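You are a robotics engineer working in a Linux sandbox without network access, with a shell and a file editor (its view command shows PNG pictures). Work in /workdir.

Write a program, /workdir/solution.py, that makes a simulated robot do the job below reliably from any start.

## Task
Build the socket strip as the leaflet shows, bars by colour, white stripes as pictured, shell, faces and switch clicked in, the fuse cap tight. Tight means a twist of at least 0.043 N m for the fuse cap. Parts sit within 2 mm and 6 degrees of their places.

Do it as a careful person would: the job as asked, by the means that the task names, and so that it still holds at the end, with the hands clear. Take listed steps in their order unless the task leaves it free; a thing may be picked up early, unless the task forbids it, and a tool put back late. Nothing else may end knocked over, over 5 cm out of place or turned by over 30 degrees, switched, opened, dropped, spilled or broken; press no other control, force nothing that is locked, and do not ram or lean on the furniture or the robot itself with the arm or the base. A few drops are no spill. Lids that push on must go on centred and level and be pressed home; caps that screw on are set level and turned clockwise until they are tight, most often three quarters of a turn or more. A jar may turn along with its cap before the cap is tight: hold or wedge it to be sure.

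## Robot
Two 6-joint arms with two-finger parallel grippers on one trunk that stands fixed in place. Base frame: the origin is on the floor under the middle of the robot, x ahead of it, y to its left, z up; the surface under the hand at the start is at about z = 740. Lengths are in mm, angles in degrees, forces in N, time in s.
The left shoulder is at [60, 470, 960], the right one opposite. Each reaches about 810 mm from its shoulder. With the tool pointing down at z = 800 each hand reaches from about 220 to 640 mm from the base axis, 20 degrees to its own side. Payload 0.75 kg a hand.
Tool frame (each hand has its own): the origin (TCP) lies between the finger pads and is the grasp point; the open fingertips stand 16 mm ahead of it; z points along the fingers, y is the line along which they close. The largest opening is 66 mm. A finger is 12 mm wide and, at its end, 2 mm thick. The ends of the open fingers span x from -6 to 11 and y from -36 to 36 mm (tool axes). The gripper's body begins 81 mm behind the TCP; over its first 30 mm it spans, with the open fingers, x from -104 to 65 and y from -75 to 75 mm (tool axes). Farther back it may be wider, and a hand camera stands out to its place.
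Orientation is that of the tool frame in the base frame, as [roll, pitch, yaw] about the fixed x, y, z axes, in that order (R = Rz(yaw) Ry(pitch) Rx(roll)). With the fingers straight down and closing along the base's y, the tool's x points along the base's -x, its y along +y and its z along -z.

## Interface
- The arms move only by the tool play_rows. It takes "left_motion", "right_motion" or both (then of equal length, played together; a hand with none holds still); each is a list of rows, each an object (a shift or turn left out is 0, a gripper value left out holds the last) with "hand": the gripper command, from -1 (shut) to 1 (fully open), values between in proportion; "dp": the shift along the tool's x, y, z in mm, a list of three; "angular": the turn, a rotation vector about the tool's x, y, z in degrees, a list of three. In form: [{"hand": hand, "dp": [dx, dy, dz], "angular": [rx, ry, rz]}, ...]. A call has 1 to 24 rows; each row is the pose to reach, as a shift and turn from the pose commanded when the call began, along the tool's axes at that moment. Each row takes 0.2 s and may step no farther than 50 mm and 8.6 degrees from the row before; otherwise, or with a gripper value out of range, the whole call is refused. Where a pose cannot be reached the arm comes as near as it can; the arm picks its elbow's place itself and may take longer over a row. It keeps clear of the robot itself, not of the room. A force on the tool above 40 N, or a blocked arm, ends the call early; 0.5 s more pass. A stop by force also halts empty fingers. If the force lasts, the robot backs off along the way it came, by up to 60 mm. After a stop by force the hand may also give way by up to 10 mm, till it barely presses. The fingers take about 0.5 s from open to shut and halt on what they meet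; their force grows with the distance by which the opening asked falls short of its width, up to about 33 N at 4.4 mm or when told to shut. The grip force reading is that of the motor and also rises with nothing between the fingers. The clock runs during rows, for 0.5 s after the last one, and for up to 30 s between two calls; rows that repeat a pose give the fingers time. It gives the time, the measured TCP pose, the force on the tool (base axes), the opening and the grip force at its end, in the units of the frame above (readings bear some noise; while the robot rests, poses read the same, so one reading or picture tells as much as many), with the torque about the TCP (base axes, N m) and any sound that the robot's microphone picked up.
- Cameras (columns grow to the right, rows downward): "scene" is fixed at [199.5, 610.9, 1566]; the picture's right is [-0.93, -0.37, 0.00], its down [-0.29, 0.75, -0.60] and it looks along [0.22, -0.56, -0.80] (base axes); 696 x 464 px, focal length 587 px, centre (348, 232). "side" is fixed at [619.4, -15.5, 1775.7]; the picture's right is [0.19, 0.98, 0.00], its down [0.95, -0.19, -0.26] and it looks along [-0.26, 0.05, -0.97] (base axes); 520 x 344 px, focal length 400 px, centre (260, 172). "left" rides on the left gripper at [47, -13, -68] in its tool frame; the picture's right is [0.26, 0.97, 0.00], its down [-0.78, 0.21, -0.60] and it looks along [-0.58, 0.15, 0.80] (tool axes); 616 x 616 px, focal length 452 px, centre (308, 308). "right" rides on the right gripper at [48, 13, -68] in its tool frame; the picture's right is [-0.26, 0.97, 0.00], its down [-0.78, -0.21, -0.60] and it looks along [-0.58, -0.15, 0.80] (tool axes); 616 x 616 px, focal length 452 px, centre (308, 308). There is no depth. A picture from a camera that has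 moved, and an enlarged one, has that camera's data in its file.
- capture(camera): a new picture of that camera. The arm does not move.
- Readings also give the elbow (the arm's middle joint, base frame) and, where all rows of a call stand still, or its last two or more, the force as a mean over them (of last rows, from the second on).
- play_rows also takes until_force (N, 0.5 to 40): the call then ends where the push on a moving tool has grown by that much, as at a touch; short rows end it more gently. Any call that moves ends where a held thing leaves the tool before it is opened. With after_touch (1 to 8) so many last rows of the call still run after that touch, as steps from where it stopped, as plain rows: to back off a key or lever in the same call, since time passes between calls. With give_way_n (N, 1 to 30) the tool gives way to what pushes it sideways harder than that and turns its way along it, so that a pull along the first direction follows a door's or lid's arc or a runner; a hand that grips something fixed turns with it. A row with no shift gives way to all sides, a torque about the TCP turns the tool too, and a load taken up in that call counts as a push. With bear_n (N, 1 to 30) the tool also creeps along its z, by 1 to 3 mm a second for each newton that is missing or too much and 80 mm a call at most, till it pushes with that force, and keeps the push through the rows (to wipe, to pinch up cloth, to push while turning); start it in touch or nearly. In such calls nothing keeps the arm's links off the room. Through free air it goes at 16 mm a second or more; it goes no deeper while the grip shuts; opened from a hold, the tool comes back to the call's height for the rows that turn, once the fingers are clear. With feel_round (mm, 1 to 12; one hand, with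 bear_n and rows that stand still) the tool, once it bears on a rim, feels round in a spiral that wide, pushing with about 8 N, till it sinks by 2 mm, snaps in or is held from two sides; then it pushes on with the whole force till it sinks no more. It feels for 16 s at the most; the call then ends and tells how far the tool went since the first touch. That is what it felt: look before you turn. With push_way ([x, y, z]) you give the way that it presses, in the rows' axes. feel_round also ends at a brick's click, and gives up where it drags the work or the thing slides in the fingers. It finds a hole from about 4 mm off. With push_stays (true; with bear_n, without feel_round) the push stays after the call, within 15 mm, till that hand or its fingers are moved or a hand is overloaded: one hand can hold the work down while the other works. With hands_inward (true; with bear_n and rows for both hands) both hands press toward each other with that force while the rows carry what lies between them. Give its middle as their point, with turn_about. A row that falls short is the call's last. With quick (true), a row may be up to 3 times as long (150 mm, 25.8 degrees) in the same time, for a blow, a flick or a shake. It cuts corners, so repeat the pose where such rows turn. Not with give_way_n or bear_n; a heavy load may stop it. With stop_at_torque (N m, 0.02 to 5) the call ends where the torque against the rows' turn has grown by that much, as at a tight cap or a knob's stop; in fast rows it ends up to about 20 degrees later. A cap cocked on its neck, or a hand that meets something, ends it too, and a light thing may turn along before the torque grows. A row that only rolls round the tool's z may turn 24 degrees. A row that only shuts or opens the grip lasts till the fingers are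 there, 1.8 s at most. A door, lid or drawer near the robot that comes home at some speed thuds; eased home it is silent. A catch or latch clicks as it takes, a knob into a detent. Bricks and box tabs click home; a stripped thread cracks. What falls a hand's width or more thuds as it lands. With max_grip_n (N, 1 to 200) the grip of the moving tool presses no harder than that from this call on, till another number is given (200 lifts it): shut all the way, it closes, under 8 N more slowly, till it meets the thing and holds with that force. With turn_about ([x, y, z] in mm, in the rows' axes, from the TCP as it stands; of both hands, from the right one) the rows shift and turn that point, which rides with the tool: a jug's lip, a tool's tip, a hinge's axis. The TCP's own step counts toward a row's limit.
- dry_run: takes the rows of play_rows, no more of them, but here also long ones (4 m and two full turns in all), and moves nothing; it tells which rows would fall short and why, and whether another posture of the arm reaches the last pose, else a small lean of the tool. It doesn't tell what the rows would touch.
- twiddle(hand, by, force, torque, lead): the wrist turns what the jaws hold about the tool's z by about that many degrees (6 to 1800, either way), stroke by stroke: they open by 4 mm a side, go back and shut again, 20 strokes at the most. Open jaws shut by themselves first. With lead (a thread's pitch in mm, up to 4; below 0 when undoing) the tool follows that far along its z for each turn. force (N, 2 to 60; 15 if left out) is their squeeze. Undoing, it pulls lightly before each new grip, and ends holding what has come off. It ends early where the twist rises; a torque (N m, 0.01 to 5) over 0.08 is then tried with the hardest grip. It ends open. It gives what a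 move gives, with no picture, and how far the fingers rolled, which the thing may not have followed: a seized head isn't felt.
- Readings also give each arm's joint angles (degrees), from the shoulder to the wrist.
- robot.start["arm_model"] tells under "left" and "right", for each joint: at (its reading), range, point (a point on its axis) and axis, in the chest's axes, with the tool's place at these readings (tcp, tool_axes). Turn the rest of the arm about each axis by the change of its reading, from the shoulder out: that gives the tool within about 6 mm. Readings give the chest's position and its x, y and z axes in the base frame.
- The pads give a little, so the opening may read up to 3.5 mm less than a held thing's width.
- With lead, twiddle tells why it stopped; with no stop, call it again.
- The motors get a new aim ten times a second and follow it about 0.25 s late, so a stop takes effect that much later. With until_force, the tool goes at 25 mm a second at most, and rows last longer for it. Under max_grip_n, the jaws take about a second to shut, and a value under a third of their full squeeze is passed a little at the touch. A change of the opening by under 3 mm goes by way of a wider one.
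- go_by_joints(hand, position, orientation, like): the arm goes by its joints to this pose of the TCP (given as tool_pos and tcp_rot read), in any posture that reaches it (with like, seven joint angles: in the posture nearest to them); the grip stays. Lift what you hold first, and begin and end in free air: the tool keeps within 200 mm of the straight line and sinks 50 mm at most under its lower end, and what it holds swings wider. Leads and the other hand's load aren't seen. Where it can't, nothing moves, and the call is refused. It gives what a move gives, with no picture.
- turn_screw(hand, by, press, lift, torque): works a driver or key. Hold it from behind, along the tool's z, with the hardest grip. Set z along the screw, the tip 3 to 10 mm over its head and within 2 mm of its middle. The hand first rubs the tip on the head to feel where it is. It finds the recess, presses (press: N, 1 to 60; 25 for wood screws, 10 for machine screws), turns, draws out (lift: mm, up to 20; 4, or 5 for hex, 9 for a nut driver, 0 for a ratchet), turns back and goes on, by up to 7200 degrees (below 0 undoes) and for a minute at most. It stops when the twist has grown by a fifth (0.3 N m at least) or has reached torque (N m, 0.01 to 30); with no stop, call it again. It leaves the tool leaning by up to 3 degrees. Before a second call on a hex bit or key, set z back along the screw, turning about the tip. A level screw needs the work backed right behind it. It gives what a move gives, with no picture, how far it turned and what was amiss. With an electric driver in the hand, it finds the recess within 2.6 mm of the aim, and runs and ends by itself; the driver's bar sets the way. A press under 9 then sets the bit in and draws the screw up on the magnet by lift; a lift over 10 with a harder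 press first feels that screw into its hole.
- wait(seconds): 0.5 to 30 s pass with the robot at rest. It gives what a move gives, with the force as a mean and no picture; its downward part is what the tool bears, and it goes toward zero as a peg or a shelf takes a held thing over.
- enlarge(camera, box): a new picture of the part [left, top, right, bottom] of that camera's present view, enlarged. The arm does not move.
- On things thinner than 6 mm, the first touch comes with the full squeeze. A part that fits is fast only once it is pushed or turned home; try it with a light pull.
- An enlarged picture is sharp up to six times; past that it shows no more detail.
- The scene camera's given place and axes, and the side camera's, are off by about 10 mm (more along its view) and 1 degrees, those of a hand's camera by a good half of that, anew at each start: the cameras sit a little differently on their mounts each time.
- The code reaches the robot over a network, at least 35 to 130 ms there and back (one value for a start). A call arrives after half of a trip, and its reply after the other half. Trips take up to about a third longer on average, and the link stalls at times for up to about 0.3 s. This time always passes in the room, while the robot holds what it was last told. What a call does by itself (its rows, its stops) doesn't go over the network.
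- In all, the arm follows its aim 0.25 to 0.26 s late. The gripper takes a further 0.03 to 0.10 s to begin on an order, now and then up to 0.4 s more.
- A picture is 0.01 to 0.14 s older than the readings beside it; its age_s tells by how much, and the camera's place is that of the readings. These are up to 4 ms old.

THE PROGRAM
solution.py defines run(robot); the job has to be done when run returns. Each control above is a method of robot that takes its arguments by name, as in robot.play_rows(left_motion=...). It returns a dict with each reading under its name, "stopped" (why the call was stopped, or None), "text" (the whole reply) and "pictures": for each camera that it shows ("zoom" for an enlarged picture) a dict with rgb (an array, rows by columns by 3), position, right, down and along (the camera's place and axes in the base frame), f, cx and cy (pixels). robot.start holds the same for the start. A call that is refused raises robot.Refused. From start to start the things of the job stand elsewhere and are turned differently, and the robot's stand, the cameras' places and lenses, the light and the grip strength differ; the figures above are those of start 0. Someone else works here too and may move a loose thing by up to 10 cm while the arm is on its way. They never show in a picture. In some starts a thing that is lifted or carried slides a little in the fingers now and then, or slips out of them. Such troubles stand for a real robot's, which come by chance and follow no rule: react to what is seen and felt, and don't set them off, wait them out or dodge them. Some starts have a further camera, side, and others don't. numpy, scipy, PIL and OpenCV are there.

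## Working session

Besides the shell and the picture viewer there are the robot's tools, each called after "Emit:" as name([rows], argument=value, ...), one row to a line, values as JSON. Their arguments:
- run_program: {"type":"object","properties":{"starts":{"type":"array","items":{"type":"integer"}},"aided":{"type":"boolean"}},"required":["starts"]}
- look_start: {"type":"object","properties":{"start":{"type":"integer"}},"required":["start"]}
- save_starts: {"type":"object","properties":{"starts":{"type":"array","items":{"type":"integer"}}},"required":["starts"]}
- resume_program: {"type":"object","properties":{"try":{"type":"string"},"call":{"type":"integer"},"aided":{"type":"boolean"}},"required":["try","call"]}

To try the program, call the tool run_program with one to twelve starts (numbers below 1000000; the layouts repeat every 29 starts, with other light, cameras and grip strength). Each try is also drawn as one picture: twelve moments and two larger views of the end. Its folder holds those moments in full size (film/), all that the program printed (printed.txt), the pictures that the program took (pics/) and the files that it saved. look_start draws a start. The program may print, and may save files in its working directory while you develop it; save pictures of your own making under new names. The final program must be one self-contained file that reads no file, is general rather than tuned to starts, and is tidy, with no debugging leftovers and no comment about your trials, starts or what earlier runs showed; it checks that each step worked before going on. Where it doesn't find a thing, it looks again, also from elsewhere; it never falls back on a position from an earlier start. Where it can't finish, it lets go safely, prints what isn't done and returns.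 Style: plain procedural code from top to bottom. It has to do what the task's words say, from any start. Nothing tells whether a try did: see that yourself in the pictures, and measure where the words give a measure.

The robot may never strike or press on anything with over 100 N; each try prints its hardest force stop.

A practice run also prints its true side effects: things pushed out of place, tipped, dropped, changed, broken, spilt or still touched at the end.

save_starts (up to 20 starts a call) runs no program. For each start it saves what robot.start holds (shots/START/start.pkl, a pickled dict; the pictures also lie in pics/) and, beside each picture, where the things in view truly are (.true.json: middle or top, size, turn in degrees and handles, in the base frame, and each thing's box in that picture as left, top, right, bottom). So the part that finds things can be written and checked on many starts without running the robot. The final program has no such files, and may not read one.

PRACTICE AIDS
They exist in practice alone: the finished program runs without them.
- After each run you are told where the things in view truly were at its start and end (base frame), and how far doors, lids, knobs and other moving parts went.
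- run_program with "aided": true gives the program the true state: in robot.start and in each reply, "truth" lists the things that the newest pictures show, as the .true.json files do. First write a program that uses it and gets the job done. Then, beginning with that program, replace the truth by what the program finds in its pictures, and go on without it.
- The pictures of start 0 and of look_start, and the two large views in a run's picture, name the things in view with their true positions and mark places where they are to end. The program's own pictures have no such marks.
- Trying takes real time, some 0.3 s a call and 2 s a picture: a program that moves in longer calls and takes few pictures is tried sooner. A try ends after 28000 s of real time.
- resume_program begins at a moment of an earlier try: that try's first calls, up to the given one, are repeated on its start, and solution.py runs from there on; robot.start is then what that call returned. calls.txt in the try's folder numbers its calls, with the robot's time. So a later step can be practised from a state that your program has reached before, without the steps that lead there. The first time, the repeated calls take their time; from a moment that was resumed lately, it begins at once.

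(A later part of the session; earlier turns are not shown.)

```bash
cd /workdir; cat src/90_job.py
```

```text
# ---------------------------------------------------------------------------- the job

# For each part its seat in the lower shell, and how far above that it meets the seat's mouth.
INNER_STEPS = {
    **{colour + " bar": (flat(45, y, 3), 7) for colour, y in GROOVES_Y.items()},
    "inlet": (flat(-119, 0, 3), 19),
    "holder": (flat(FUSE_X, 0, 3), 7),
    "upper": (flat(0, 0, 17), 20.7),
}
OUTER_STEPS = {
    **{"shutter %d" % i: (flat(x, 0, 30.3), 2.7) for i, x in enumerate(SOCKETS_X, 1)},
    **{"face %d" % i: (flat(x, 0, 34), 6) for i, x in enumerate(SOCKETS_X, 1)},
    "fuse": (flat(FUSE_X, 0, 26), 22),
    "switch": (flat(SWITCH_X, 0, 28), 12),
    "cap": (flat(FUSE_X, 0, 48), 10),
}
COVERED = {"upper": (*SLEEVES, "inlet", "holder"), "cap": ("fuse",),
           **{"face %d" % i: ("shutter %d" % i,) for i in (1, 2, 3)}}


def mark_seated(name, seat):
    """From now on the part goes with the strip. The upper shell hides all but the holder."""
    THING[name].update(seat=seat, mishaps=STATE["mishaps"])
    STATE["clicks"] -= THING[name]["kind"] in CLICKING
    set_pose("lower", THING["lower"]["pose"])
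    if name == "upper":
        THING["lower"]["kind"] = "strip"
        for hidden in set(INNER_STEPS) - {"holder"}:
            del THING[hidden]


def discourage(name, plan):
    """Makes the grasp of this plan, and those like it, less welcome."""
    turns = grasps_of(THING[name]["kind"])["pose"][:, :3, :3]
    alike = np.sum(turns * turns[plan["grasp"]], (1, 2)) > 2.7
    failed = THING[name].setdefault("failed", {})
    failed[plan["hand"]] = failed.get(plan["hand"], 0) + alike


def place_strip(steps, gain=3):
    """Moves the strip if these steps become that much easier by it. Tells whether it did."""
    for _ in range(4):
        plan = strip_plan(steps)
        say("strip plan", plan["cost"])
        if plan["cost"] > -gain:
            return False
        try:
            carry("lower", plan)
            return True
        except Trouble as trouble:
            print("Trying again:", trouble)
            STATE["mishaps"] += 1
            free_hands()
            find_flat("lower")
    return False


def plan_for(name, seat):
    """The next move of a part, and whether that takes it to its seat."""
    kind, plan = THING[name]["kind"], direct_plan(name, seat)
    say(name, "direct", plan["hand"], round(plan["cost"], 1), "t", STATE["reply"]["time_s"])
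    if kind == "bar" and np.isinf(plan["cost"]) and THING[name]["pose"][2, 2] < 0.98:
        plan = handover_plan(name, seat)
        say("handover", plan["hand"], plan["cost"])
        return (plan, True) if np.isfinite(plan["cost"]) else (fetching_plan(name), False)
    if kind not in ("bar", "upper") and plan["cost"] > (40 if kind == "fuse" else 4):
        staging = stage_plan(name, seat)
        if staging["cost"] + 2 < plan["cost"]:
            return staging, False
    return plan, True


def advance(name, seat, entry):
    """Puts a part in, or makes the next move toward that. Gives its seat once it is home."""
    plan, final = plan_for(name, seat)
    if np.isinf(plan["cost"]):
        if place_strip({name: (seat, entry)}, 0):
            return None
        raise Trouble("no grip takes the %s to its seat" % name)
    try:
        if not final:
            return carry(name, plan)
        hand_over(name, plan) if "taker" in plan else pick(name, plan["hand"], plan["grasp"])
        insert(plan.get("taker", plan["hand"]), plan["place"], entry)
        if THING[name]["kind"] in (*CLICKING, "cap") or looks_seated(name, plan["place"]):
            return plan["place"]
        raise Trouble("the %s is not home" % name)
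    except Trouble:
        discourage(name, plan)
        raise


def put_in(name, seat, entry):
    """Takes a part to its seat, by way of other places if need be. After a mishap it is found anew."""
    lost = False
    for _ in range(14):
        try:
            home = recover(name, seat) if lost else advance(name, seat, entry)
            if home is not None:
                return mark_seated(name, home)
            lost = False
        except Trouble as trouble:
            print("Trying again:", trouble)
            if THING[name]["pose"] is None:
                raise
            lost = True
    raise Trouble("the %s could not be put in" % name)


def check_under(cover, steps):
    """Looks again at what this part will hide, if there was a mishap since that went in."""
    for name in COVERED.get(cover, ()):
        thing = THING[name]
        if thing["mishaps"] < STATE["mishaps"] and not looks_seated(name, thing["seat"]):
            print("Trying again: the %s has left its seat" % name)
            seat, thing["seat"] = thing["seat"], None
            home = recover(name, seat)
            put_in(name, *steps[name]) if home is None else mark_seated(name, home)


def run(robot):
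    begin(robot)
    open_steps = [*INNER_STEPS, *OUTER_STEPS]
    try:
        survey()
        checkpoint("survey")
        for steps in (INNER_STEPS, OUTER_STEPS):
            place_strip(steps)
            close_catches()
            for name, (seat, entry) in steps.items():
                check_under(name, steps)
                put_in(name, seat, entry)
                close_catches()
                open_steps.remove(name)
                checkpoint(name)
    except (Trouble, robot.Refused) as trouble:
        print("Stopped:", trouble)
    with suppress(Trouble, robot.Refused):
        free_hands()
        for hand in HANDS:
            park(hand)
    print("Not done: " + ", ".join(open_steps) if open_steps else "The socket strip is built.")
```

```bash
cd /workdir; cat src/80_handling.py
```

```text
# ---------------------------------------------------------------------------- handling


CLICKING = ("upper", "face", "switch")
LEAST_AT_SEAT = {"bar": 0.5, "shutter": 0.48, "inlet": 0.35, "holder": 0.33}
TIGHT = 0.043  # N m


def middle_of(name):
    return apply(THING[name]["pose"], MODEL[THING[name]["kind"]]["mid"])


def radius_of(name):
    model = MODEL[THING[name]["kind"]]
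    return norm(model["high"] - model["low"]) / 2


def screens_for(name):
    """The things that may hide a part of this one."""
    held = [arm["held"] for arm in ARM.values()]
    return [(thing["kind"], thing["pose"]) for other, thing in THING.items()
            if other != name and thing["pose"] is not None
            and (other in held or norm(middle_of(other) - middle_of(name)) < radius_of(other) + radius_of(name) + 30)]


def set_pose(name, T):
    """Sets a thing's pose. What is seated in the lower shell goes with it."""
    THING[name]["pose"] = T
    for hand in HANDS:
        if ARM[hand]["held"] == name:
            ARM[hand]["grip"] = inv(tool(hand)) @ T
    for thing in THING.values():
        if thing.get("seat") is not None:
            thing["pose"] = THING["lower"]["pose"] @ thing["seat"]


def refit(name, views, prior, least, guesses=()):
    """Fits a known thing anew, from where it is thought to be. Gives the score, or 0 if it was not seen."""
    thing = THING[name]
    T, score, firmness = best_fit(views, MODEL[thing["kind"]], [thing["pose"], *guesses], prior,
                                  screens=screens_for(name), expected=thing["pose"])
    note(name, views[0], T, score, firmness)
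    if score <= least:
        return 0
    set_pose(name, T)
    return score


def sees_strip(view):
    """Brings the strip's pose up to date. If it is not where it was, it is searched for."""
    if refit("lower", [view], belief([2, 2, 0.3], [0.2, 0.2, 0.5]), 0.38):
        return True
    find_flat("lower")
    return False


def holds(hand):
    arm = ARM[hand]
    return bool(arm["held"]) and abs(arm["width"] - arm["held_width"]) < min(3, arm["held_width"] / 2)


def close_view(hand, name):
    return snap(hand, middle_of(name), max(radius_of(name) + 10, 45))


def fit_in_hand(hand, view, grip, doubt, usual, changes):
    """Fits the held part, which can only shift along the pads and turn about the closing axis.

    If it shows less clearly than usual, these changes (sideways, up, turn) are tried as well.
    """
    T, model = view["tool"], MODEL[THING[ARM[hand]["held"]]["kind"]]
    level = unit(np.cross(T[:3, 1], Z))
    axes = np.c_[level, T[:3, 1], np.cross(level, T[:3, 1])]
    prior = belief([doubt[0], 0.4, doubt[1]], [0.7, 3, 0.7], axes)
    U, score, _ = fit([view], model, T @ grip, prior, WIDE[:5])
    if score < 0.75 * usual:
        steps = [np.r_[axes @ [side, 0, up * np.sign(axes[2, 2])], turn * T[:3, 1]] for side, up, turn in changes]
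        guesses = [nudged(T @ grip, step, apply(T, 13 * Z)) for step in steps]
        other, value, _ = best_fit([view], model, guesses, prior, stages=WIDE[:5])
        if value > 1.2 * score + 0.03:
            U, score = other, value
    return inv(T) @ U, score


def look_in_hand(hand):
    """Makes sure that the part is still held, and finds how far it has slid or turned."""
    arm = ARM[hand]
    name, grip = arm["held"], arm["grip"]
    if not holds(hand):
        raise Trouble("the %s slipped from the fingers" % name)
    if not arm["watched"]:
        return
    view, hull = close_view(hand, name), hull_of(THING[name]["kind"])
    changes = [(0, up, turn) for up in (2, 0, -3, -6) for turn in range(-18, 19, 6)]
    now, score = fit_in_hand(hand, view, grip, (0.3, 2), arm["clearness"], changes)
    change = norm(apply(now, hull) - apply(grip, hull), axis=1).max()
    say("   in hand", round(arm["clearness"], 2), round(score, 2), "change", change.round(1), (now @ inv(grip) @ [0, 0, 13, 1])[:3] - 13 * Z, turn_of(now @ inv(grip)))
    note(name, view, view["tool"] @ now, score, np.eye(6))
    if score < 0.4 * arm["clearness"]:
        raise Trouble("the %s does not sit in the fingers as it should" % name)
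    if change > 1:
        arm["grip"] = now
        THING[name]["pose"] = tool(hand) @ now


def rise(hand, height, grip=None):
    return follow(hand, straight(hand, tool(hand), moved(tool(hand), height * Z), 5), grip)


def sight_part(hand, name):
    """Fits the part under the hand anew, and tells how clearly it shows."""
    view, T = close_view(hand, name), THING[name]["pose"]
    prior = belief([3, 3, 0.4 + slant(hand, view["tool"]) / 30], [1, 1, 4])
    if any(arm["held"] == name for arm in ARM.values()):
        prior = belief(6, 4)
    least = 0.38 if name in ("lower", "upper") else 0.2
    score = refit(name, [view], prior, least, [moved(T, 4 * way) for way in (X, -X, Y, -Y)])
    if not score:
        raise Trouble("the %s is not where it was" % name)
    return score


def above(name, index):
    return moved(THING[name]["pose"] @ grasps_of(THING[name]["kind"])["pose"][index], 38 * Z)


def take_hold(name, hand, index):
    """Grips the part that lies under the hand."""
    arm, thing = ARM[hand], THING[name]
    grasp, width, opening, release, cost = (grasps_of(thing["kind"])[key][index]
                                            for key in ("pose", "width", "opening", "release", "cost"))
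    opening = widest_opening(name, thing["pose"] @ grasp, width, opening)
    for _ in range(5):
        clearness = sight_part(hand, name)
        goal = thing["pose"] @ grasp
        depth = apply(thing["pose"], hull_of(thing["kind"]))[:, 2].max() - apply(goal, 16 * Z)[2]
        settle(hand, moved(goal, (depth + 7) * Z), 1.5, opening)
        if sink(hand, goal) and error_at(hand, goal)[2] > 1.3:
            follow(hand, straight(hand, tool(hand), moved(goal, -1.2 * Z), 2.5))
        error = error_at(hand, goal) @ goal[:3, :3]
        say("   at grasp", error, round(opening - width))
        if abs(error[0]) < 2.5 and abs(error[1]) < 3 and -1.3 < error[2] < 3:
            break
        rise(hand, max(depth + 10, 38) - error_at(hand, goal)[2])
    else:
        raise Trouble("the fingers do not get round the %s" % name)
    set_grip(hand, 0)
    say("   closed", arm["width"], width, error_at(hand, goal))
    miss = error_at(hand, goal) @ goal[:3, :3] * [1, 0, 1]
    arm.update(held=name, grasp=index, grip=moved(inv(grasp), -miss), release=release, origin=thing["pose"],
               watched=cost < ASKEW, held_width=width - 1 if cost < ASKEW else min(arm["width"], width))
    if not holds(hand):
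        arm["release"] = max(opening, arm["width"] + 4)
        let_go(hand)
        raise Trouble("the fingers did not close on the %s" % name)
    if arm["watched"]:
        view, doubt = close_view(hand, name), 0.2 + slant(hand, goal) / 30
        changes = [(side, up * doubt, 0) for side in (-6, -3, 0, 3, 6) for up in (-2, 0, 2)]
        arm["grip"], arm["clearness"] = fit_in_hand(hand, view, arm["grip"], (2, doubt), clearness, changes)
        note(name, view, view["tool"] @ arm["grip"], arm["clearness"], np.eye(6))


def pick(name, hand, index):
    bring(hand, above(name, index))
    take_hold(name, hand, index)
    if not rise(hand, 30) or not holds(hand):
        raise Trouble("the %s slipped from the fingers" % name)


def hand_over(name, plan):
    giver, taker = plan["hand"], plan["taker"]
    pick(name, giver, plan["grasp"])
    travel(giver, plan["shown"])
    travel(taker, above(name, plan["second"]), 66)
    take_hold(name, taker, plan["second"])
    ARM[giver]["held"] = None
    set_grip(giver, 40)
    follow(giver, straight(giver, tool(giver), tool(giver) @ pose(-70 * Z), 10))
    ARM[taker]["origin"] = ARM[giver]["origin"]


def let_go(hand):
    relax(hand)
    ARM[hand]["held"] = None
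    set_grip(hand, ARM[hand]["release"])
    rise(hand, 35)
    set_grip(hand, 66)


def dive(hand, place, height):
    """Lifts the held part a little and lowers it to this height over the place.

    A bar dips one end into its groove, slides to the groove's end and is laid down from there.
    """
    poses = [moved(place, (height + 9) * Z), moved(place, height * Z)]
    if THING[ARM[hand]["held"]]["kind"] == "bar":
        lean = pose(-75 * X, about(1, -3)) @ pose(75 * X)
        poses = [place @ pose([x, 0, z]) @ lean for x, z in ((2.5, 11), (2.5, 2), (-1.5, 1.5))]
        poses.append(place @ pose([-0.7, 0, -2]))
    poses = [T @ inv(ARM[hand]["grip"]) for T in poses]
    path = straight(hand, tool(hand), poses[0], 10)
    path.append(path[-1])
    for start, end in zip(poses, poses[1:]):
        path += straight(hand, start, end, 2)
    follow(hand, path)


def lower_in(hand, place, entry, tries=8):
    """Lowers the held part into its seat with light touches. Tells whether it went in.

    Where it catches, it is lifted and tried at the likeliest place that has not yet failed.
    """
    grip, kind = ARM[hand]["grip"], THING[ARM[hand]["held"]]["kind"]
    goal, point = place @ inv(grip), apply(grip, np.array([FUSE_X, 0, 10]) * (kind == "upper"))
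    offsets = np.dstack([*np.mgrid[-3:3.1:0.2, -3:3.1:0.2], np.zeros((31, 31))])
    odds = np.exp(-0.5 * np.sum((offsets @ goal[:3, :2] / [1.0, 0.7]) ** 2, 2))
    home = {"upper": 5, "fuse": 5, "switch": 3.5, "cap": 3.5, "face": 3, "shutter": 1}.get(kind, 2.2)
    follow(hand, straight(hand, tool(hand), moved(goal, (entry + 30) * Z), 15))
    settle(hand, moved(goal, (entry + 3) * Z), 1.0, point=point)
    drift, level = np.zeros(3), entry
    for _ in range(tries):
        target = offsets.reshape(-1, 3)[ndimage.gaussian_filter(odds, 3).argmax()]
        dive(hand, moved(place, target - drift), level - 4.5)
        error = error_at(hand, goal, point)
        say("   peck", target @ place[:3, :3], error @ place[:3, :3], force(hand))
        while home < error[2] < level - 2.5 and kind != "bar":
            level = error[2]
            follow(hand, straight(hand, tool(hand), moved(goal, target - drift + max(level - 5, -3) * Z), 2))
            error = error_at(hand, goal, point)
            say("      on", error @ place[:3, :3], force(hand))
        if not holds(hand):
            raise Trouble("the %s slipped from the fingers" % ARM[hand]["held"])
        if error[2] <= home or (kind in CLICKING and STATE["clicks"] > 0):
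            return True
        level = min(error[2] + 1, entry)
        odds *= 1 - 0.6 * np.exp(-np.sum((offsets - error)[..., :2] ** 2, 2) / 0.8)
        drift += 0.3 * (error - target) * [1, 1, 0]
    return False


def click_home(hand):
    """Presses the held part down, harder and harder, and tells whether its catch was heard.

    In between it is turned to and fro a little, so that an end that rests on the rim drops in.
    """
    for newtons in (8, 14, 20):
        if STATE["clicks"] < 1:
            press(hand, 16 * Z, newtons)
            say("   press", newtons, tool(hand)[:3, 3], force(hand))
        if STATE["clicks"] < 1 and newtons < 20:
            middle, T = ARM[hand]["aim"], tool(hand)
            turns = 1.8 * np.sin(np.radians(np.arange(20, 361, 20)))
            swung = joints_for(hand, pose(T[:3, 3], about(2, turns) @ T[:3, :3])) - ARM[hand]["q"]
            play(hand, middle + swung)
            say("   swung", tool(hand)[:3, 3], force(hand))
    return STATE["clicks"] > 0


def twist(hand, readings):
    """The torque against the wrist's clockwise turn, as the mean of some readings."""
    replies = [rest() for _ in range(readings)]
    return -np.mean([read_pose(reply, hand)[:3, 2] @ reply[hand + "_wrist_torque"] for reply in replies])


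def screw_down(hand, place):
    """Turns the cap stroke by stroke until the twist has risen. Tells whether it did.

    The grip is so light that the fingers slip on the tight cap and spare its thread.
    """
    clockwise, idle = -SIDE[hand] * np.eye(6)[5], []
    ARM[hand]["held"] = None
    q = joints_for(hand, downward(place[:3, 3] + 22 * Z))
    q[5] = -120 * clockwise[5]
    goal = true_pose(hand, q)
    for stroke in range(8):
        relax(hand)
        set_grip(hand, 27)
        follow(hand, [joints_for(hand, moved(goal, 3 * Z))])
        settle(hand, goal, 1.0)
        set_grip(hand, 0, max_grip_n=20)
        if abs(ARM[hand]["width"] - ARM[hand]["held_width"]) > 3:
            return False
        follow(hand, straight(hand, tool(hand), moved(goal, -(2.5 + stroke / 4) * Z), 2))
        for _ in range(6):
            play(hand, ARM[hand]["aim"] + np.arange(8, 41, 8)[:, None] * clockwise)
            now = twist(hand, 2)
            say("   twist", stroke, round(1000 * now), error_at(hand, goal), force(hand), ARM[hand]["width"])
            if len(idle) > 3 and now > np.median(idle) + 0.035:
                extra = twist(hand, 10) - np.median(idle)
                say("   extra", round(1000 * extra))
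                if extra > TIGHT + 0.015:
                    return True
            idle.append(now)
    return False


def stand_off(hand, seat, entry):
    """A pose near the seat from which the strip shows best past the fingers and the part."""
    arm, strip = ARM[hand], THING["lower"]
    kind, place = THING[arm["held"]]["kind"], strip["pose"] @ seat
    view, options = snap_blank(hand), []
    for shift in [0 * X] + [far * about(2, a)[:, 0] for a in range(0, 360, 30) for far in (50, 100)]:
        T = moved(place @ inv(arm["grip"]), shift + (entry + 50) * Z)
        if within_range(joints_for(hand, T), 2) and body_gap(T) > 12:
            view["camera"] = T @ mount(hand)
            P, _, normal, W = edges_in_view(view, MODEL[strip["kind"]], strip["pose"], [(kind, T @ arm["grip"])])
            J = pixel_slopes(view, P, normal, place[:3, 3])[:, [0, 1, 5]] / [1, 1, radius_of(arm["held"]) / 57]
            doubt = np.sqrt(np.trace(inv(J.T @ (J * W[:, None]) + 0.01 * np.eye(3))))
            options.append((doubt + norm(shift) / 4000 + 0.3 / np.sqrt(W.sum() + 1), T))
    if not options:
        raise OutOfReach("the seat of the %s is out of reach" % arm["held"])
    return min(options, key=lambda option: option[0])[1]


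def set_down(hand, place):
    """Puts the held thing on the table; a bar or the fuse goes back into its stand."""
    arm = ARM[hand]
    name = arm["held"]
    bring(hand, moved(place @ inv(arm["grip"]), 45 * Z))
    look_in_hand(hand)
    goal = place @ inv(arm["grip"])
    if THING[name]["kind"] in ("bar", "fuse") and place[2, 2] > 0.9:
        lower_in(hand, place, 7 if name in SLEEVES else 11)
    else:
        settle(hand, moved(goal, 6 * Z), 2)
        sink(hand, moved(goal, -1.5 * Z))
    set_pose(name, place)
    let_go(hand)


def carry(name, plan):
    """Moves a thing to another place on the board, and looks how it has come to lie."""
    say("carry", name, plan["hand"], round(plan["cost"], 1), plan["place"][:3, 3], yaw_of(plan["place"]).round(), "tilt", angle_between(plan["place"][2, :3], Z).round())
    pick(name, plan["hand"], plan["grasp"])
    set_down(plan["hand"], plan["place"])
    if name == "lower":
        sees_strip(snap(plan["hand"]))
    elif plan["place"][2, 2] < 0.999 or not ARM[plan["hand"]]["watched"]:
        find_again(name)


def insert(hand, seat, entry):
    """Puts the held part into its seat, clicks it in if it has a catch, and lets go."""
    arm = ARM[hand]
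    name = arm["held"]
    for _ in range(5):
        bring(hand, stand_off(hand, seat, entry))
        look_in_hand(hand)
        if not sees_strip(snap(hand)):
            continue
        place = THING["lower"]["pose"] @ seat
        if not within_range(joints_for(hand, place @ inv(arm["grip"])), 1):
            break
        if lower_in(hand, place, entry) and (THING[name]["kind"] not in CLICKING or click_home(hand)):
            THING[name]["pose"] = place
            tight = name != "cap" or screw_down(hand, place)
            let_go(hand)
            if not tight:
                raise Trouble("the cap is not tight")
            return
        rise(hand, entry + 15)
    raise Trouble("the %s does not go in" % name)


def seat_views(name, seat, count):
    """Close views of a seat from several sides, each tied to the strip as it shows in it."""
    strip, views = THING["lower"], []
    for _ in range(count + 2):
        point = apply(strip["pose"] @ seat, MODEL[THING[name]["kind"]]["mid"])
        across = strip["pose"][:3, 1] * (-1) ** len(views)
        view = look_at(point, radius_of(name) + 45, Z + 0.5 * across, unlike=views, distance=210)
        if sees_strip(view):
            view["over strip"] = inv(strip["pose"]) @ view["camera"]
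            views.append(view)
        if len(views) == count:
            break
    return [dict(view, camera=strip["pose"] @ view["over strip"]) for view in views]


def find_at_seat(name, seat):
    """Looks for the part in or over its seat. Gives the height of its highest corner over its place."""
    thing, views = THING[name], seat_views(name, seat, 2)
    kind, place = thing["kind"], THING["lower"]["pose"] @ seat
    thing["pose"], hull, found = place, hull_of(kind), []
    tips = np.degrees(3 / np.ptp(hull, axis=0)[1::-1].clip(15))
    steps = [(0, 0, z, 0, 0, 0) for z in (0, 3, 6, 9)]
    steps += [np.r_[0, 0, 1.5, tips * way, 0] for way in ((1, 0), (-1, 0), (0, 1), (0, -1))]
    for step in steps:
        guess = place @ nudged(np.eye(4), np.array(step), np.zeros(3))
        T, score, _ = fit(views, MODEL[kind], guess, belief(1.5, 3), NARROW, screens_for(name))
        match = np.mean([colour_match(view, kind, paint_of(name), T) for view in views])
        found.append((score + match - 0.02 * bool(found), T))
    value, T = max(found, key=lambda pair: pair[0])
    gap = (apply(T, hull) - apply(place, hull))[:, 2].max()
    for view in views:
        note(name, view, T, value, np.eye(6))
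    say("   gap", np.round([100 * v for v, _ in found]), gap.round(1))
    if value < LEAST_AT_SEAT.get(kind, 0.28):
        return np.inf
    thing["pose"] = T
    return gap


def looks_seated(name, seat):
    """A doubtful first look is followed by two more."""
    gap = find_at_seat(name, seat)
    return gap < 1.1 or np.median([gap, find_at_seat(name, seat), find_at_seat(name, seat)]) < 1.7


def free_hands():
    """Puts back what a hand still holds, and lifts the hands clear."""
    rest()
    for hand in HANDS:
        arm = ARM[hand]
        for _ in range(3):
            if holds(hand):
                with suppress(Trouble):
                    set_down(hand, spare_place(hand))
                arm["watched"] = False
        if tool(hand)[2, 3] < BOARD_Z + 90:
            arm["release"] = arm["width"] + 4
            let_go(hand)
        arm["held"] = None


def fasten_in_place(name, seat):
    """Clicks in or tightens a part that lies in its seat, without lifting it."""
    fields = heights([name])
    plan = cheapest(best_of(pick_costs(hand, name, fields) + seat_costs(hand, THING[name]["kind"], seat[None], fields),
                            hand, [seat]) for hand in HANDS)
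    if np.isinf(plan["cost"]):
        return False
    hand = plan["hand"]
    bring(hand, above(name, plan["grasp"]))
    take_hold(name, hand, plan["grasp"])
    fast = screw_down(hand, THING["lower"]["pose"] @ seat) if name == "cap" else click_home(hand)
    let_go(hand)
    return fast or (name != "cap" and find_at_seat(name, seat) < 1.0)


def press_on(spot):
    """Presses this spot of the strip down with shut fingers."""
    yaw, tilt = (a.ravel() for a in np.meshgrid(np.arange(0, 360, 15), np.arange(-30, 16, 7.5)))
    poses = downward(spot, yaw, tilt) @ pose([-3.2, 0, -16])
    above = THING["lower"]["pose"] @ moved(poses, 5 * Z)
    room = room_cost(above, 0 * tilt, 0 * tilt, heights())
    plan = cheapest(best_of((reach_cost(hand, above) + room)[:, None], hand, poses) for hand in HANDS)
    hand = plan["hand"]
    if np.isfinite(plan["cost"]):
        bring(hand, moved(THING["lower"]["pose"] @ plan["place"], 50 * Z))
        if sees_strip(snap(hand)):
            goal = THING["lower"]["pose"] @ plan["place"]
            settle(hand, moved(goal, 6 * Z), 1.5, 0)
            sink(hand, moved(goal, -Z))
            press(hand, 16 * Z, 14)
            relax(hand)
            rise(hand, 50)


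def close_catches():
    """If a catch was heard to open, presses the shell, the faces and the switch until it closes."""
    spots = [np.array([-34, 0, 40])] + [apply(thing["seat"], MODEL[thing["kind"]]["high"] * Z) for thing in THING.values()
                                        if thing["kind"] in CLICKING and thing.get("seat") is not None]
    for spot in spots * 2:
        if STATE["clicks"] < 0 and THING["lower"]["kind"] == "strip":
            say("press on", spot)
            with suppress(Trouble):
                press_on(spot)
    STATE["clicks"] = 0


def recover(name, seat):
    """Frees the hands and finds the part anew. Gives its seat if it has got home after all."""
    free_hands()
    STATE["mishaps"] += 1
    kind, strip = THING[name]["kind"], THING["lower"]["pose"]
    seat = min(alike_seats(kind, seat), key=lambda T: norm(turn_of(strip @ T @ inv(THING[name]["pose"]))))
    if norm((apply(strip @ seat, MODEL[kind]["mid"]) - middle_of(name))[:2]) < 15:
        gap = find_at_seat(name, seat)
        if kind in (*CLICKING, "cap") and gap < 5:
            return seat if fasten_in_place(name, seat) else None
        if np.isfinite(gap):
            return seat if gap < 1.1 or (gap < 2.5 and looks_seated(name, seat)) else None
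    find_again(name)
```

```bash
cd /workdir; cat src/70_planning.py
```

```text
# ---------------------------------------------------------------------------- planning


def all_round(z, width, cost=0):
    return [((0, 0, z), about(2, yaw) @ X, width, cost) for yaw in range(0, 180, 15)]


# The point between the pads, the closing axis, the part's width there, and a dislike.
GRIPS = {
    "lower": [((x, 0, 14), Y, 56, abs(x) / 30) for x in (0, -30, 30, -60, 60)],
    "strip": [((x, 0, 34), Y, 56, abs(x) / 30) for x in (0, -20, 20)],
    "upper": [((x, 0, 17), Y, 56, abs(x + 20) / 15) for x in (-20, 0, -40, -60, 20)],
    "bar": [((x, 0, 20), Y, 4.8, abs(x) / 25) for x in (0, -50, 50)] + [((x, 0, 11), Z, 22, 0) for x in (-50, 50)],
    "inlet": [((8, 0, 20), Y, 26, 0.2), ((8, 0, 12), Y, 26, 0.5), ((0, 0, 20), X, 22, 0),
              ((0, 0, 12), X, 22, 0.3), ((-3.5, 0, 21), Y, 34, 1), ((-3.5, 0, 12), Y, 34, 1)],
    "holder": all_round(35, 16) + all_round(25, 16, 0.3),
    "shutter": [((0, 0, 11), Y, 5, 0), ((0, 0, 11), X, 15, 0.5), ((0, 0, 1.5), X, 22, 1),
                ((0, 0, 1.5), Y, 16, 1)],
    "face": [((0, 0, 13), Y, 46, 0), ((0, 0, 13), X, 46, 0)],
    "fuse": all_round(29, 6),
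    "switch": all_round(19, 22) + all_round(15.5, 22, 0.5) + all_round(4.5, 15.1, 0.5),
    "cap": all_round(11, 17.9) + all_round(7.5, 17.9, 0.3) + all_round(4, 17.9, 1),
}
# Grips askew, in which a part may turn. They only serve to bring it nearer.
ASKEW = 7
GRIPS["shutter"] += all_round(11.5, 16, ASKEW)
GRIPS["bar"] += [((x, 0, high / 2), axis, abs(axis) @ [0, 4.8, high], ASKEW + abs(x) / 25)
                 for x, high in ((0, 22), (-25, 13.5), (25, 13.5), (-65, 10), (65, 10))
                 for axis in about(0, np.arange(0, 180, 15)) @ Y]
GRIPS["inlet"] += all_round(20, 37, ASKEW)
GRIPS["face"] += [((0, 0, 13), about(2, yaw) @ X, 53, ASKEW) for yaw in (15, 75, 105, 165)]
FOLD = {"lower": 1, "strip": 1, "upper": 1, "bar": 2, "inlet": 1, "holder": 4, "shutter": 2, "face": 1,
        "fuse": 24, "switch": 24, "cap": 24}
PICK_GAP, RELEASE_GAP = 4.0, 2.0
FIELD_LOW, FIELD_SIZE = np.array([150, -600]), np.array([700, 1200])


@lru_cache(None)
def grasps_of(kind):
    """All ways to hold a part: tool poses in its frame, widths, openings to come with, and costs."""
    poses, widths, costs = [], [], []
    angles = np.arange(0, 360, 7.5)
    for point, axis, width, cost in GRIPS[kind]:
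        for closing in (axis, -axis):
            ahead = -Z if closing[2] == 0 else X
            R = np.c_[np.cross(closing, ahead), closing, ahead] @ about(1, angles)
            for depth in (5, 3, 1.5) + (-1.5,) * (kind == "fuse"):
                poses.append(pose(point + R @ [-0.5 if kind == "cap" else -3.2, 0, depth - 16], R))
                widths.append(0 * angles + width)
                costs.append(0 * angles + cost + 0.3 * (5 - depth))
    poses, widths, costs = map(np.concatenate, (poses, widths, costs))
    free = np.ones(len(poses), bool)
    for back in np.arange(-1, 30, 1.5):
        rear, front, inner, _ = finger_section(widths + 1.5, max(back, 0))
        for side in (-1, 1):
            row = np.linspace(rear - 3, front + 3, 12)[:, None] * X + side * inner[:, None, None] * Y
            free &= ~inside(MODEL[kind]["shapes"], apply(poses, row + (16 - back) * Z)).any(1)
    openings = np.minimum(np.ptp(hull_of(kind) @ poses[:, :3, 1].T, axis=0) + 2 * PICK_GAP, 66)
    return dict(pose=poses[free], width=widths[free], opening=openings[free], cost=costs[free],
                release=widths[free] + 2 * RELEASE_GAP)


def field_cells(points):
    cells = np.clip(np.round(points[..., :2] - FIELD_LOW).astype(int), 0, FIELD_SIZE - 1)
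    return cells[..., 0], cells[..., 1]


def heights(without=()):
    """The height of everything on the table, widened by a little and by some more."""
    local = apply(inv(STATE["board"]), np.dstack([*np.indices(FIELD_SIZE) + FIELD_LOW[:, None, None],
                                                  np.zeros(FIELD_SIZE)]))
    beyond = (abs(local[..., :2]) - MODEL["board"]["high"][:2]).max(2)
    field = np.where(beyond < 0, BOARD_Z, TABLE_Z + 1.5).astype(np.float32)
    for name, thing in THING.items():
        if name not in without and thing["pose"] is not None:
            points = apply(thing["pose"], skin_of(thing["kind"]))
            np.maximum.at(field, field_cells(points), points[:, 2].astype(np.float32))
    return [cv2.dilate(field, cv2.getStructuringElement(cv2.MORPH_ELLIPSE, (size, size)))
            for size in (3, 9)]


def reach_cost(hand, poses):
    """How awkward the arm stands at these poses; infinite where it cannot come down to them."""
    q = joints_for(hand, poses)
    tilt = angle_between(poses[..., :3, 2], -Z)
    cost = (tilt / 30) ** 2 + np.maximum(50 - q[..., 2], 0) / 15 + np.maximum(abs(q[..., 5]) - 140, 0) / 30
    good = within_range(q, 4) & within_range(joints_for(hand, moved(poses, 40 * Z))) & (tilt < 56)
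    gap = body_gap(poses[good])
    cost[good] += np.where(gap > 12, np.maximum(35 - gap, 0) / 10, np.inf)
    return np.where(good, cost + (slant(hand, poses) / 25) ** 2, np.inf)


def slant(hand, poses):
    """How much flatter than from an upright tool the camera looks; depth is then hard to judge."""
    along = mount(hand)[:3, 2]
    return np.maximum(angle_between(poses[..., :3, :3] @ along, -Z) - angle_between(along, Z), 0)


def room_cost(poses, widths, openings, fields):
    """How tight it is round the hand at these poses; infinite where it would do more than graze."""
    points = np.r_[HAND_POINTS, HAND_POINTS[:64]]
    gaps = np.where(np.arange(len(points)) < len(HAND_POINTS), openings[:, None], widths[:, None])
    gaps *= np.r_[HAND_SPREAD, HAND_SPREAD[:64]][:, 1]
    x, y, z = (poses[:, k, :3] @ points.T + poses[:, k, 1:2] * gaps + poses[:, k, 3:] for k in range(3))
    cells = (x - FIELD_LOW[0] + 0.5).astype(int) * FIELD_SIZE[1] + (y - FIELD_LOW[1] + 0.5).astype(int)
    z -= 0.05 * (16 - points[:, 2])
    near, far = ((z - field.take(cells, mode="clip")).min(1) for field in fields)
    cost = np.clip(2.5 - near, 0, 2) / 2 + np.clip(1 - far, 0, 3) / 2 + 4 * np.maximum(0.8 - near, 0)
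    return np.where(near > -1.3, cost, np.inf)


def grasp_costs(hand, kind, places, stage, fields, chosen=True):
    """The cost of each grasp (columns) of the part at each of its places (rows)."""
    grasps, widths, openings = (grasps_of(kind)[key] for key in ("pose", "width", stage))
    cost = np.full((len(places), len(grasps)), np.inf, np.float32)
    up = places[:, 2, :3]
    level = abs(up @ grasps[:, :3, 1].T) < (0.7 if len(places) == 1 else 0.4)
    i, j = np.nonzero((up @ grasps[:, :3, 2].T < -0.55) & level & chosen)
    poses = places[i] @ grasps[j]
    value = reach_cost(hand, poses) + (poses[:, 2, 1] / 0.35) ** 2
    for part in np.array_split(np.flatnonzero(np.isfinite(value)), len(value) // 500 + 1):
        value[part] += room_cost(poses[part], widths[j[part]], openings[j[part]], fields) if fields else 0
    cost[i, j] = value
    return cost


def alike_seats(kind, seat):
    return seat @ flat(0, 0, 0, np.arange(FOLD[kind]) * 360 / FOLD[kind])


def best_of(total, hand, places):
    i, j = np.unravel_index(total.argmin(), total.shape)
    return dict(cost=total[i, j], hand=hand, grasp=j, place=places[i])


def cheapest(plans):
    return min(plans, key=lambda plan: plan["cost"])


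def pick_costs(hand, name, fields):
    thing = THING[name]
    cost = grasp_costs(hand, thing["kind"], thing["pose"][None], "opening", fields)[0]
    return cost + grasps_of(thing["kind"])["cost"] + 2.5 * thing.get("failed", {}).get(hand, 0)


def seat_costs(hand, kind, seats, fields):
    """A seat is hit best with an upright tool. The cap needs one, since the wrist has to turn it."""
    grasps = grasps_of(kind)
    tilt = angle_between(grasps["pose"][:, :3, 2], -Z)
    fitting = (grasps["cost"] < ASKEW) & ((tilt < 1) | (kind != "cap"))
    cost = grasp_costs(hand, kind, THING["lower"]["pose"] @ seats, "release", fields, fitting)
    return cost + np.float32((tilt / 18) ** 2 + (slant(hand, grasps["pose"]) / 10) ** 2)


def direct_plan(name, seat):
    """The best hand and grasp that take the part straight to its seat in the strip."""
    kind, fields = THING[name]["kind"], heights([name])
    seats = alike_seats(kind, seat)
    return cheapest(best_of(pick_costs(hand, name, fields) + seat_costs(hand, kind, seats, fields), hand, seats)
                    for hand in HANDS)


def free_room(fields):
    """For each cell, how far the bare board reaches round it."""
    return cv2.distanceTransform(np.uint8(fields[0] == BOARD_Z), cv2.DIST_L2, 5)


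def stretch(hand, points):
    """How far the points lie beyond the easy reach of an upright tool."""
    return np.maximum(norm(points[..., :2] - shoulder(hand)[:2], axis=-1) - 560, 0) / 50


def free_spots(fields, radius):
    """Bare places on the board, for either hand and for both."""
    cells = np.mgrid[250:600:10, -350:350:10].reshape(2, -1).T
    room = free_room(fields)[field_cells(cells)] - radius
    left, right = (stretch(hand, cells) for hand in HANDS)
    crowding = np.where(room > 9, np.maximum(35 - room, 0) / 20, np.inf)
    spots = []
    for cost in (left + right, 3 * left + right, left + 3 * right) * 2:
        if np.isfinite(crowding).any():
            spots.append(cells[(cost + crowding).argmin()])
            crowding[norm(cells - spots[-1], axis=1) < 45] = np.inf
    if not spots:
        raise Trouble("the board has no free place")
    return np.array(spots)


def resting(kind, down, spots):
    """The part on the board at these spots, turned every way, with this side of it downward."""
    R = about(2, np.arange(0, 360, 15)) @ swing(down, -Z)
    low = (hull_of(kind) @ R[0, 2]).min()
    p = np.c_[spots, np.full(len(spots), BOARD_Z - low)][:, None] - R @ MODEL[kind]["mid"] * [1, 1, 0]
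    return pose(p, R).reshape(-1, 4, 4)


def tipping_angle(kind):
    skin = skin_of(kind)
    return np.degrees(np.arctan2(np.ptp(skin[skin[:, 2] < 1, :2], axis=0).min() / 2, skin[:, 2].mean()))


def ways_down(kind, down):
    """How a part may be let go: its lowest side, the way in which it then rests, and a dislike.

    The first way is upright. From a small lean it drops back upright; from its side it tumbles.
    """
    tilt, side = angle_between(down, -Z), unit(down * [1, 1, 0] + 1e-6 * X)

    def leaning(angle, turn=0):
        return rotation(angle * np.cross(about(2, turn) @ side, Z)) @ -Z

    ways = [(-Z, 0, 0)]
    if tilt > 50:
        ways.append((down, 1, 0))
    ways += [(leaning(share * tipping_angle(kind)), 0, 8 * share) for share in (0.3, 0.6)
             if share * tipping_angle(kind) < tilt]
    return ways + [(leaning(angle, turn), None, angle / 4) for angle in (90, 105)
                   for turn in (0, 90, 180, 270) if angle < tilt - 25]


def stage_plan(name, seat):
    """The first move on the cheapest way to the seat that leads over other places on the board."""
    kind, fields = THING[name]["kind"], heights([name])
    down, dislike = -THING[name]["pose"][2, :3], grasps_of(kind)["cost"]
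    spots = free_spots(fields, radius_of(name) if down[2] > -0.7 else norm(MODEL[kind]["high"][:2]))
    first = {hand: pick_costs(hand, name, fields) for hand in HANDS}
    onward = {hand: seat_costs(hand, kind, alike_seats(kind, seat), fields).min(0) for hand in HANDS}
    ways = ways_down(kind, down)
    places = np.array([resting(kind, lowest, spots) for lowest, _, _ in ways])
    costs = {hand: np.array([grasp_costs(hand, kind, some, "opening", fields, np.isfinite(first[hand]) | (rests is not None))
                             for some, (_, rests, _) in zip(places, ways)]) for hand in HANDS}
    for _ in range(3):
        later = np.min([(costs[hand][:2] + dislike + onward[hand]).min(2) for hand in HANDS], 0)
        later = np.float32([extra + (np.zeros(places.shape[1]) if rests is None else later[rests]) for _, rests, extra in ways])
        via = {hand: (costs[hand] + later[..., None]).reshape(later.size, -1) for hand in HANDS}
        onward = {hand: np.minimum(onward[hand], via[hand].min(0) + 2) for hand in HANDS}
    return cheapest(best_of(via[hand] + np.float32(first[hand]), hand, places.reshape(-1, 4, 4)) for hand in HANDS)


def fetching_plan(name):
    """Lays a fallen bar on a bare place that both hands reach."""
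    fields = heights([name])
    room, cells = free_room(fields), np.mgrid[290:560:15, -300:300:15].reshape(2, -1).T
    places = resting("bar", unit(-THING[name]["pose"][2, :3] * [0, 1, 1]), cells[room[field_cells(cells)] > 12])
    spare = room[field_cells(apply(places, hull_of("bar")))].min(1, initial=35)
    effort = np.where(spare > 4, sum(stretch(hand, places[:, :3, 3]) for hand in HANDS) - spare / 6, np.inf)
    best, plans = np.argsort(effort)[:200], []
    for hand in HANDS:
        first = pick_costs(hand, name, fields)
        total = grasp_costs(hand, "bar", places[best], "opening", fields, np.isfinite(first))
        plans.append(best_of(total + first + effort[best, None], hand, places[best]))
    return cheapest(plans)


def handover_plan(name, seat):
    """One hand picks up a lying bar and holds it upright in the air; the other takes it by its middle."""
    fields, grasps, plans = heights([name]), grasps_of("bar"), []
    edgewise = (abs(grasps["pose"][:, 2, 1]) > 0.99) & (grasps["cost"] < ASKEW)
    central = abs(apply(grasps["pose"], 16 * Z)[:, 0]) < 10
    x, y, yaw = np.mgrid[370:451:40, 60:121:60, 0:360:15].reshape(3, -1)
    for giver, taker in (HANDS, HANDS[::-1]):
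        shown = flat(x, y * SIDE[taker], BOARD_Z + 150, yaw)
        first = np.where(edgewise, pick_costs(giver, name, fields), np.inf)
        onward = seat_costs(taker, "bar", alike_seats("bar", seat), fields) + np.where(central, grasps["cost"], np.inf)
        taking = grasp_costs(taker, "bar", shown, "opening", None, np.isfinite(onward.min(0))) + onward.min(0)
        some = np.argsort(first)[:30]
        poses = shown[:, None] @ grasps["pose"][some]
        aside = angle_between(poses[..., :3, 2], 0.4 * X + SIDE[taker] * Y)
        good = within_range(joints_for(giver, poses), 8) & (body_gap(poses) > 30) & (aside < 50)
        total = np.where(good, aside / 20, np.inf) + first[some] + taking.min(1)[:, None]
        i, j = np.unravel_index(total.argmin(), total.shape)
        second = taking[i].argmin()
        plans.append(dict(cost=total[i, j], hand=giver, grasp=some[j], shown=poses[i, j], taker=taker,
                          second=second, place=alike_seats("bar", seat)[onward[:, second].argmin()]))
    return cheapest(plans)


def spare_place(hand):
    """Where to put down what the hand holds: upright on a bare spot, else where it came from."""
    arm = ARM[hand]
    if arm["held"] not in LOOSE:
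        return arm["origin"]
    kind, fields = THING[arm["held"]]["kind"], heights([arm["held"]])
    places = resting(kind, -Z, free_spots(fields, radius_of(arm["held"])))
    chosen = np.arange(len(grasps_of(kind)["cost"])) == arm["grasp"]
    cost = grasp_costs(hand, kind, places, "opening", fields, chosen).min(1)
    return places[cost.argmin()] if np.isfinite(cost.min()) else arm["origin"]


def widest_opening(name, goal, width, least):
    """The widest opening with which the fingers can come down round the part as freely."""
    openings = np.minimum(least + np.arange(0, 13, 4), 66)
    cost = room_cost(np.array([goal] * 4), np.full(4, width), openings, heights([name]))
    return openings[(cost - 0.1 * np.arange(4)).argmin()]


def strip_plan(steps):
    """A place for the strip from which these steps are easier; its cost is the change in effort."""
    fields = heights(["lower"] + [name for name, thing in THING.items() if thing.get("seat") is not None])
    strip = THING["lower"]
    x, y, yaw = np.mgrid[270:540:10, -200:260:15, -180:180:15].reshape(3, -1)
    places = np.r_[strip["pose"][None], flat(x, y, BOARD_Z, yaw + yaw_of(strip["pose"]))]
    room = free_room(fields)[field_cells(apply(places, spread(204, 15) * 102 * X))].min(1) - 28
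    effort = np.where(room > 14, np.maximum(28 - room, 0) / 7, np.inf) + np.r_[0, abs(yaw) / 60]
    for name in steps:
        local = abs(apply(inv(places), middle_of(name))[:, :2]) - MODEL["lower"]["high"][:2]
        effort += np.maximum(radius_of(name) / 2 + 40 - norm(np.maximum(local, 0), axis=1), 0) / 4 * (name in LOOSE)
    effort[0] = 0 if lies_on_board(strip["pose"]) else 99
    for name, (seat, _) in steps.items():
        far = {hand: stretch(hand, (places @ seat)[:, :3, 3]) ** 2 for hand in HANDS}
        if name == "cap":
            far = {hand: 20 * far[hand] for hand in HANDS}
        effort += np.min([far[hand] + min(stretch(hand, middle_of(name)) ** 2 / 3, 3) for hand in HANDS], 0)
    best = np.argsort(effort)[:300]
    plans = []
    for hand in HANDS:
        first = pick_costs(hand, "lower", fields)
        total = grasp_costs(hand, strip["kind"], places[best], "release", fields, np.isfinite(first))
        plans.append(best_of((total + first) / 2 + (effort[best] - effort[0])[:, None], hand, places[best]))
    return cheapest(plans)
```

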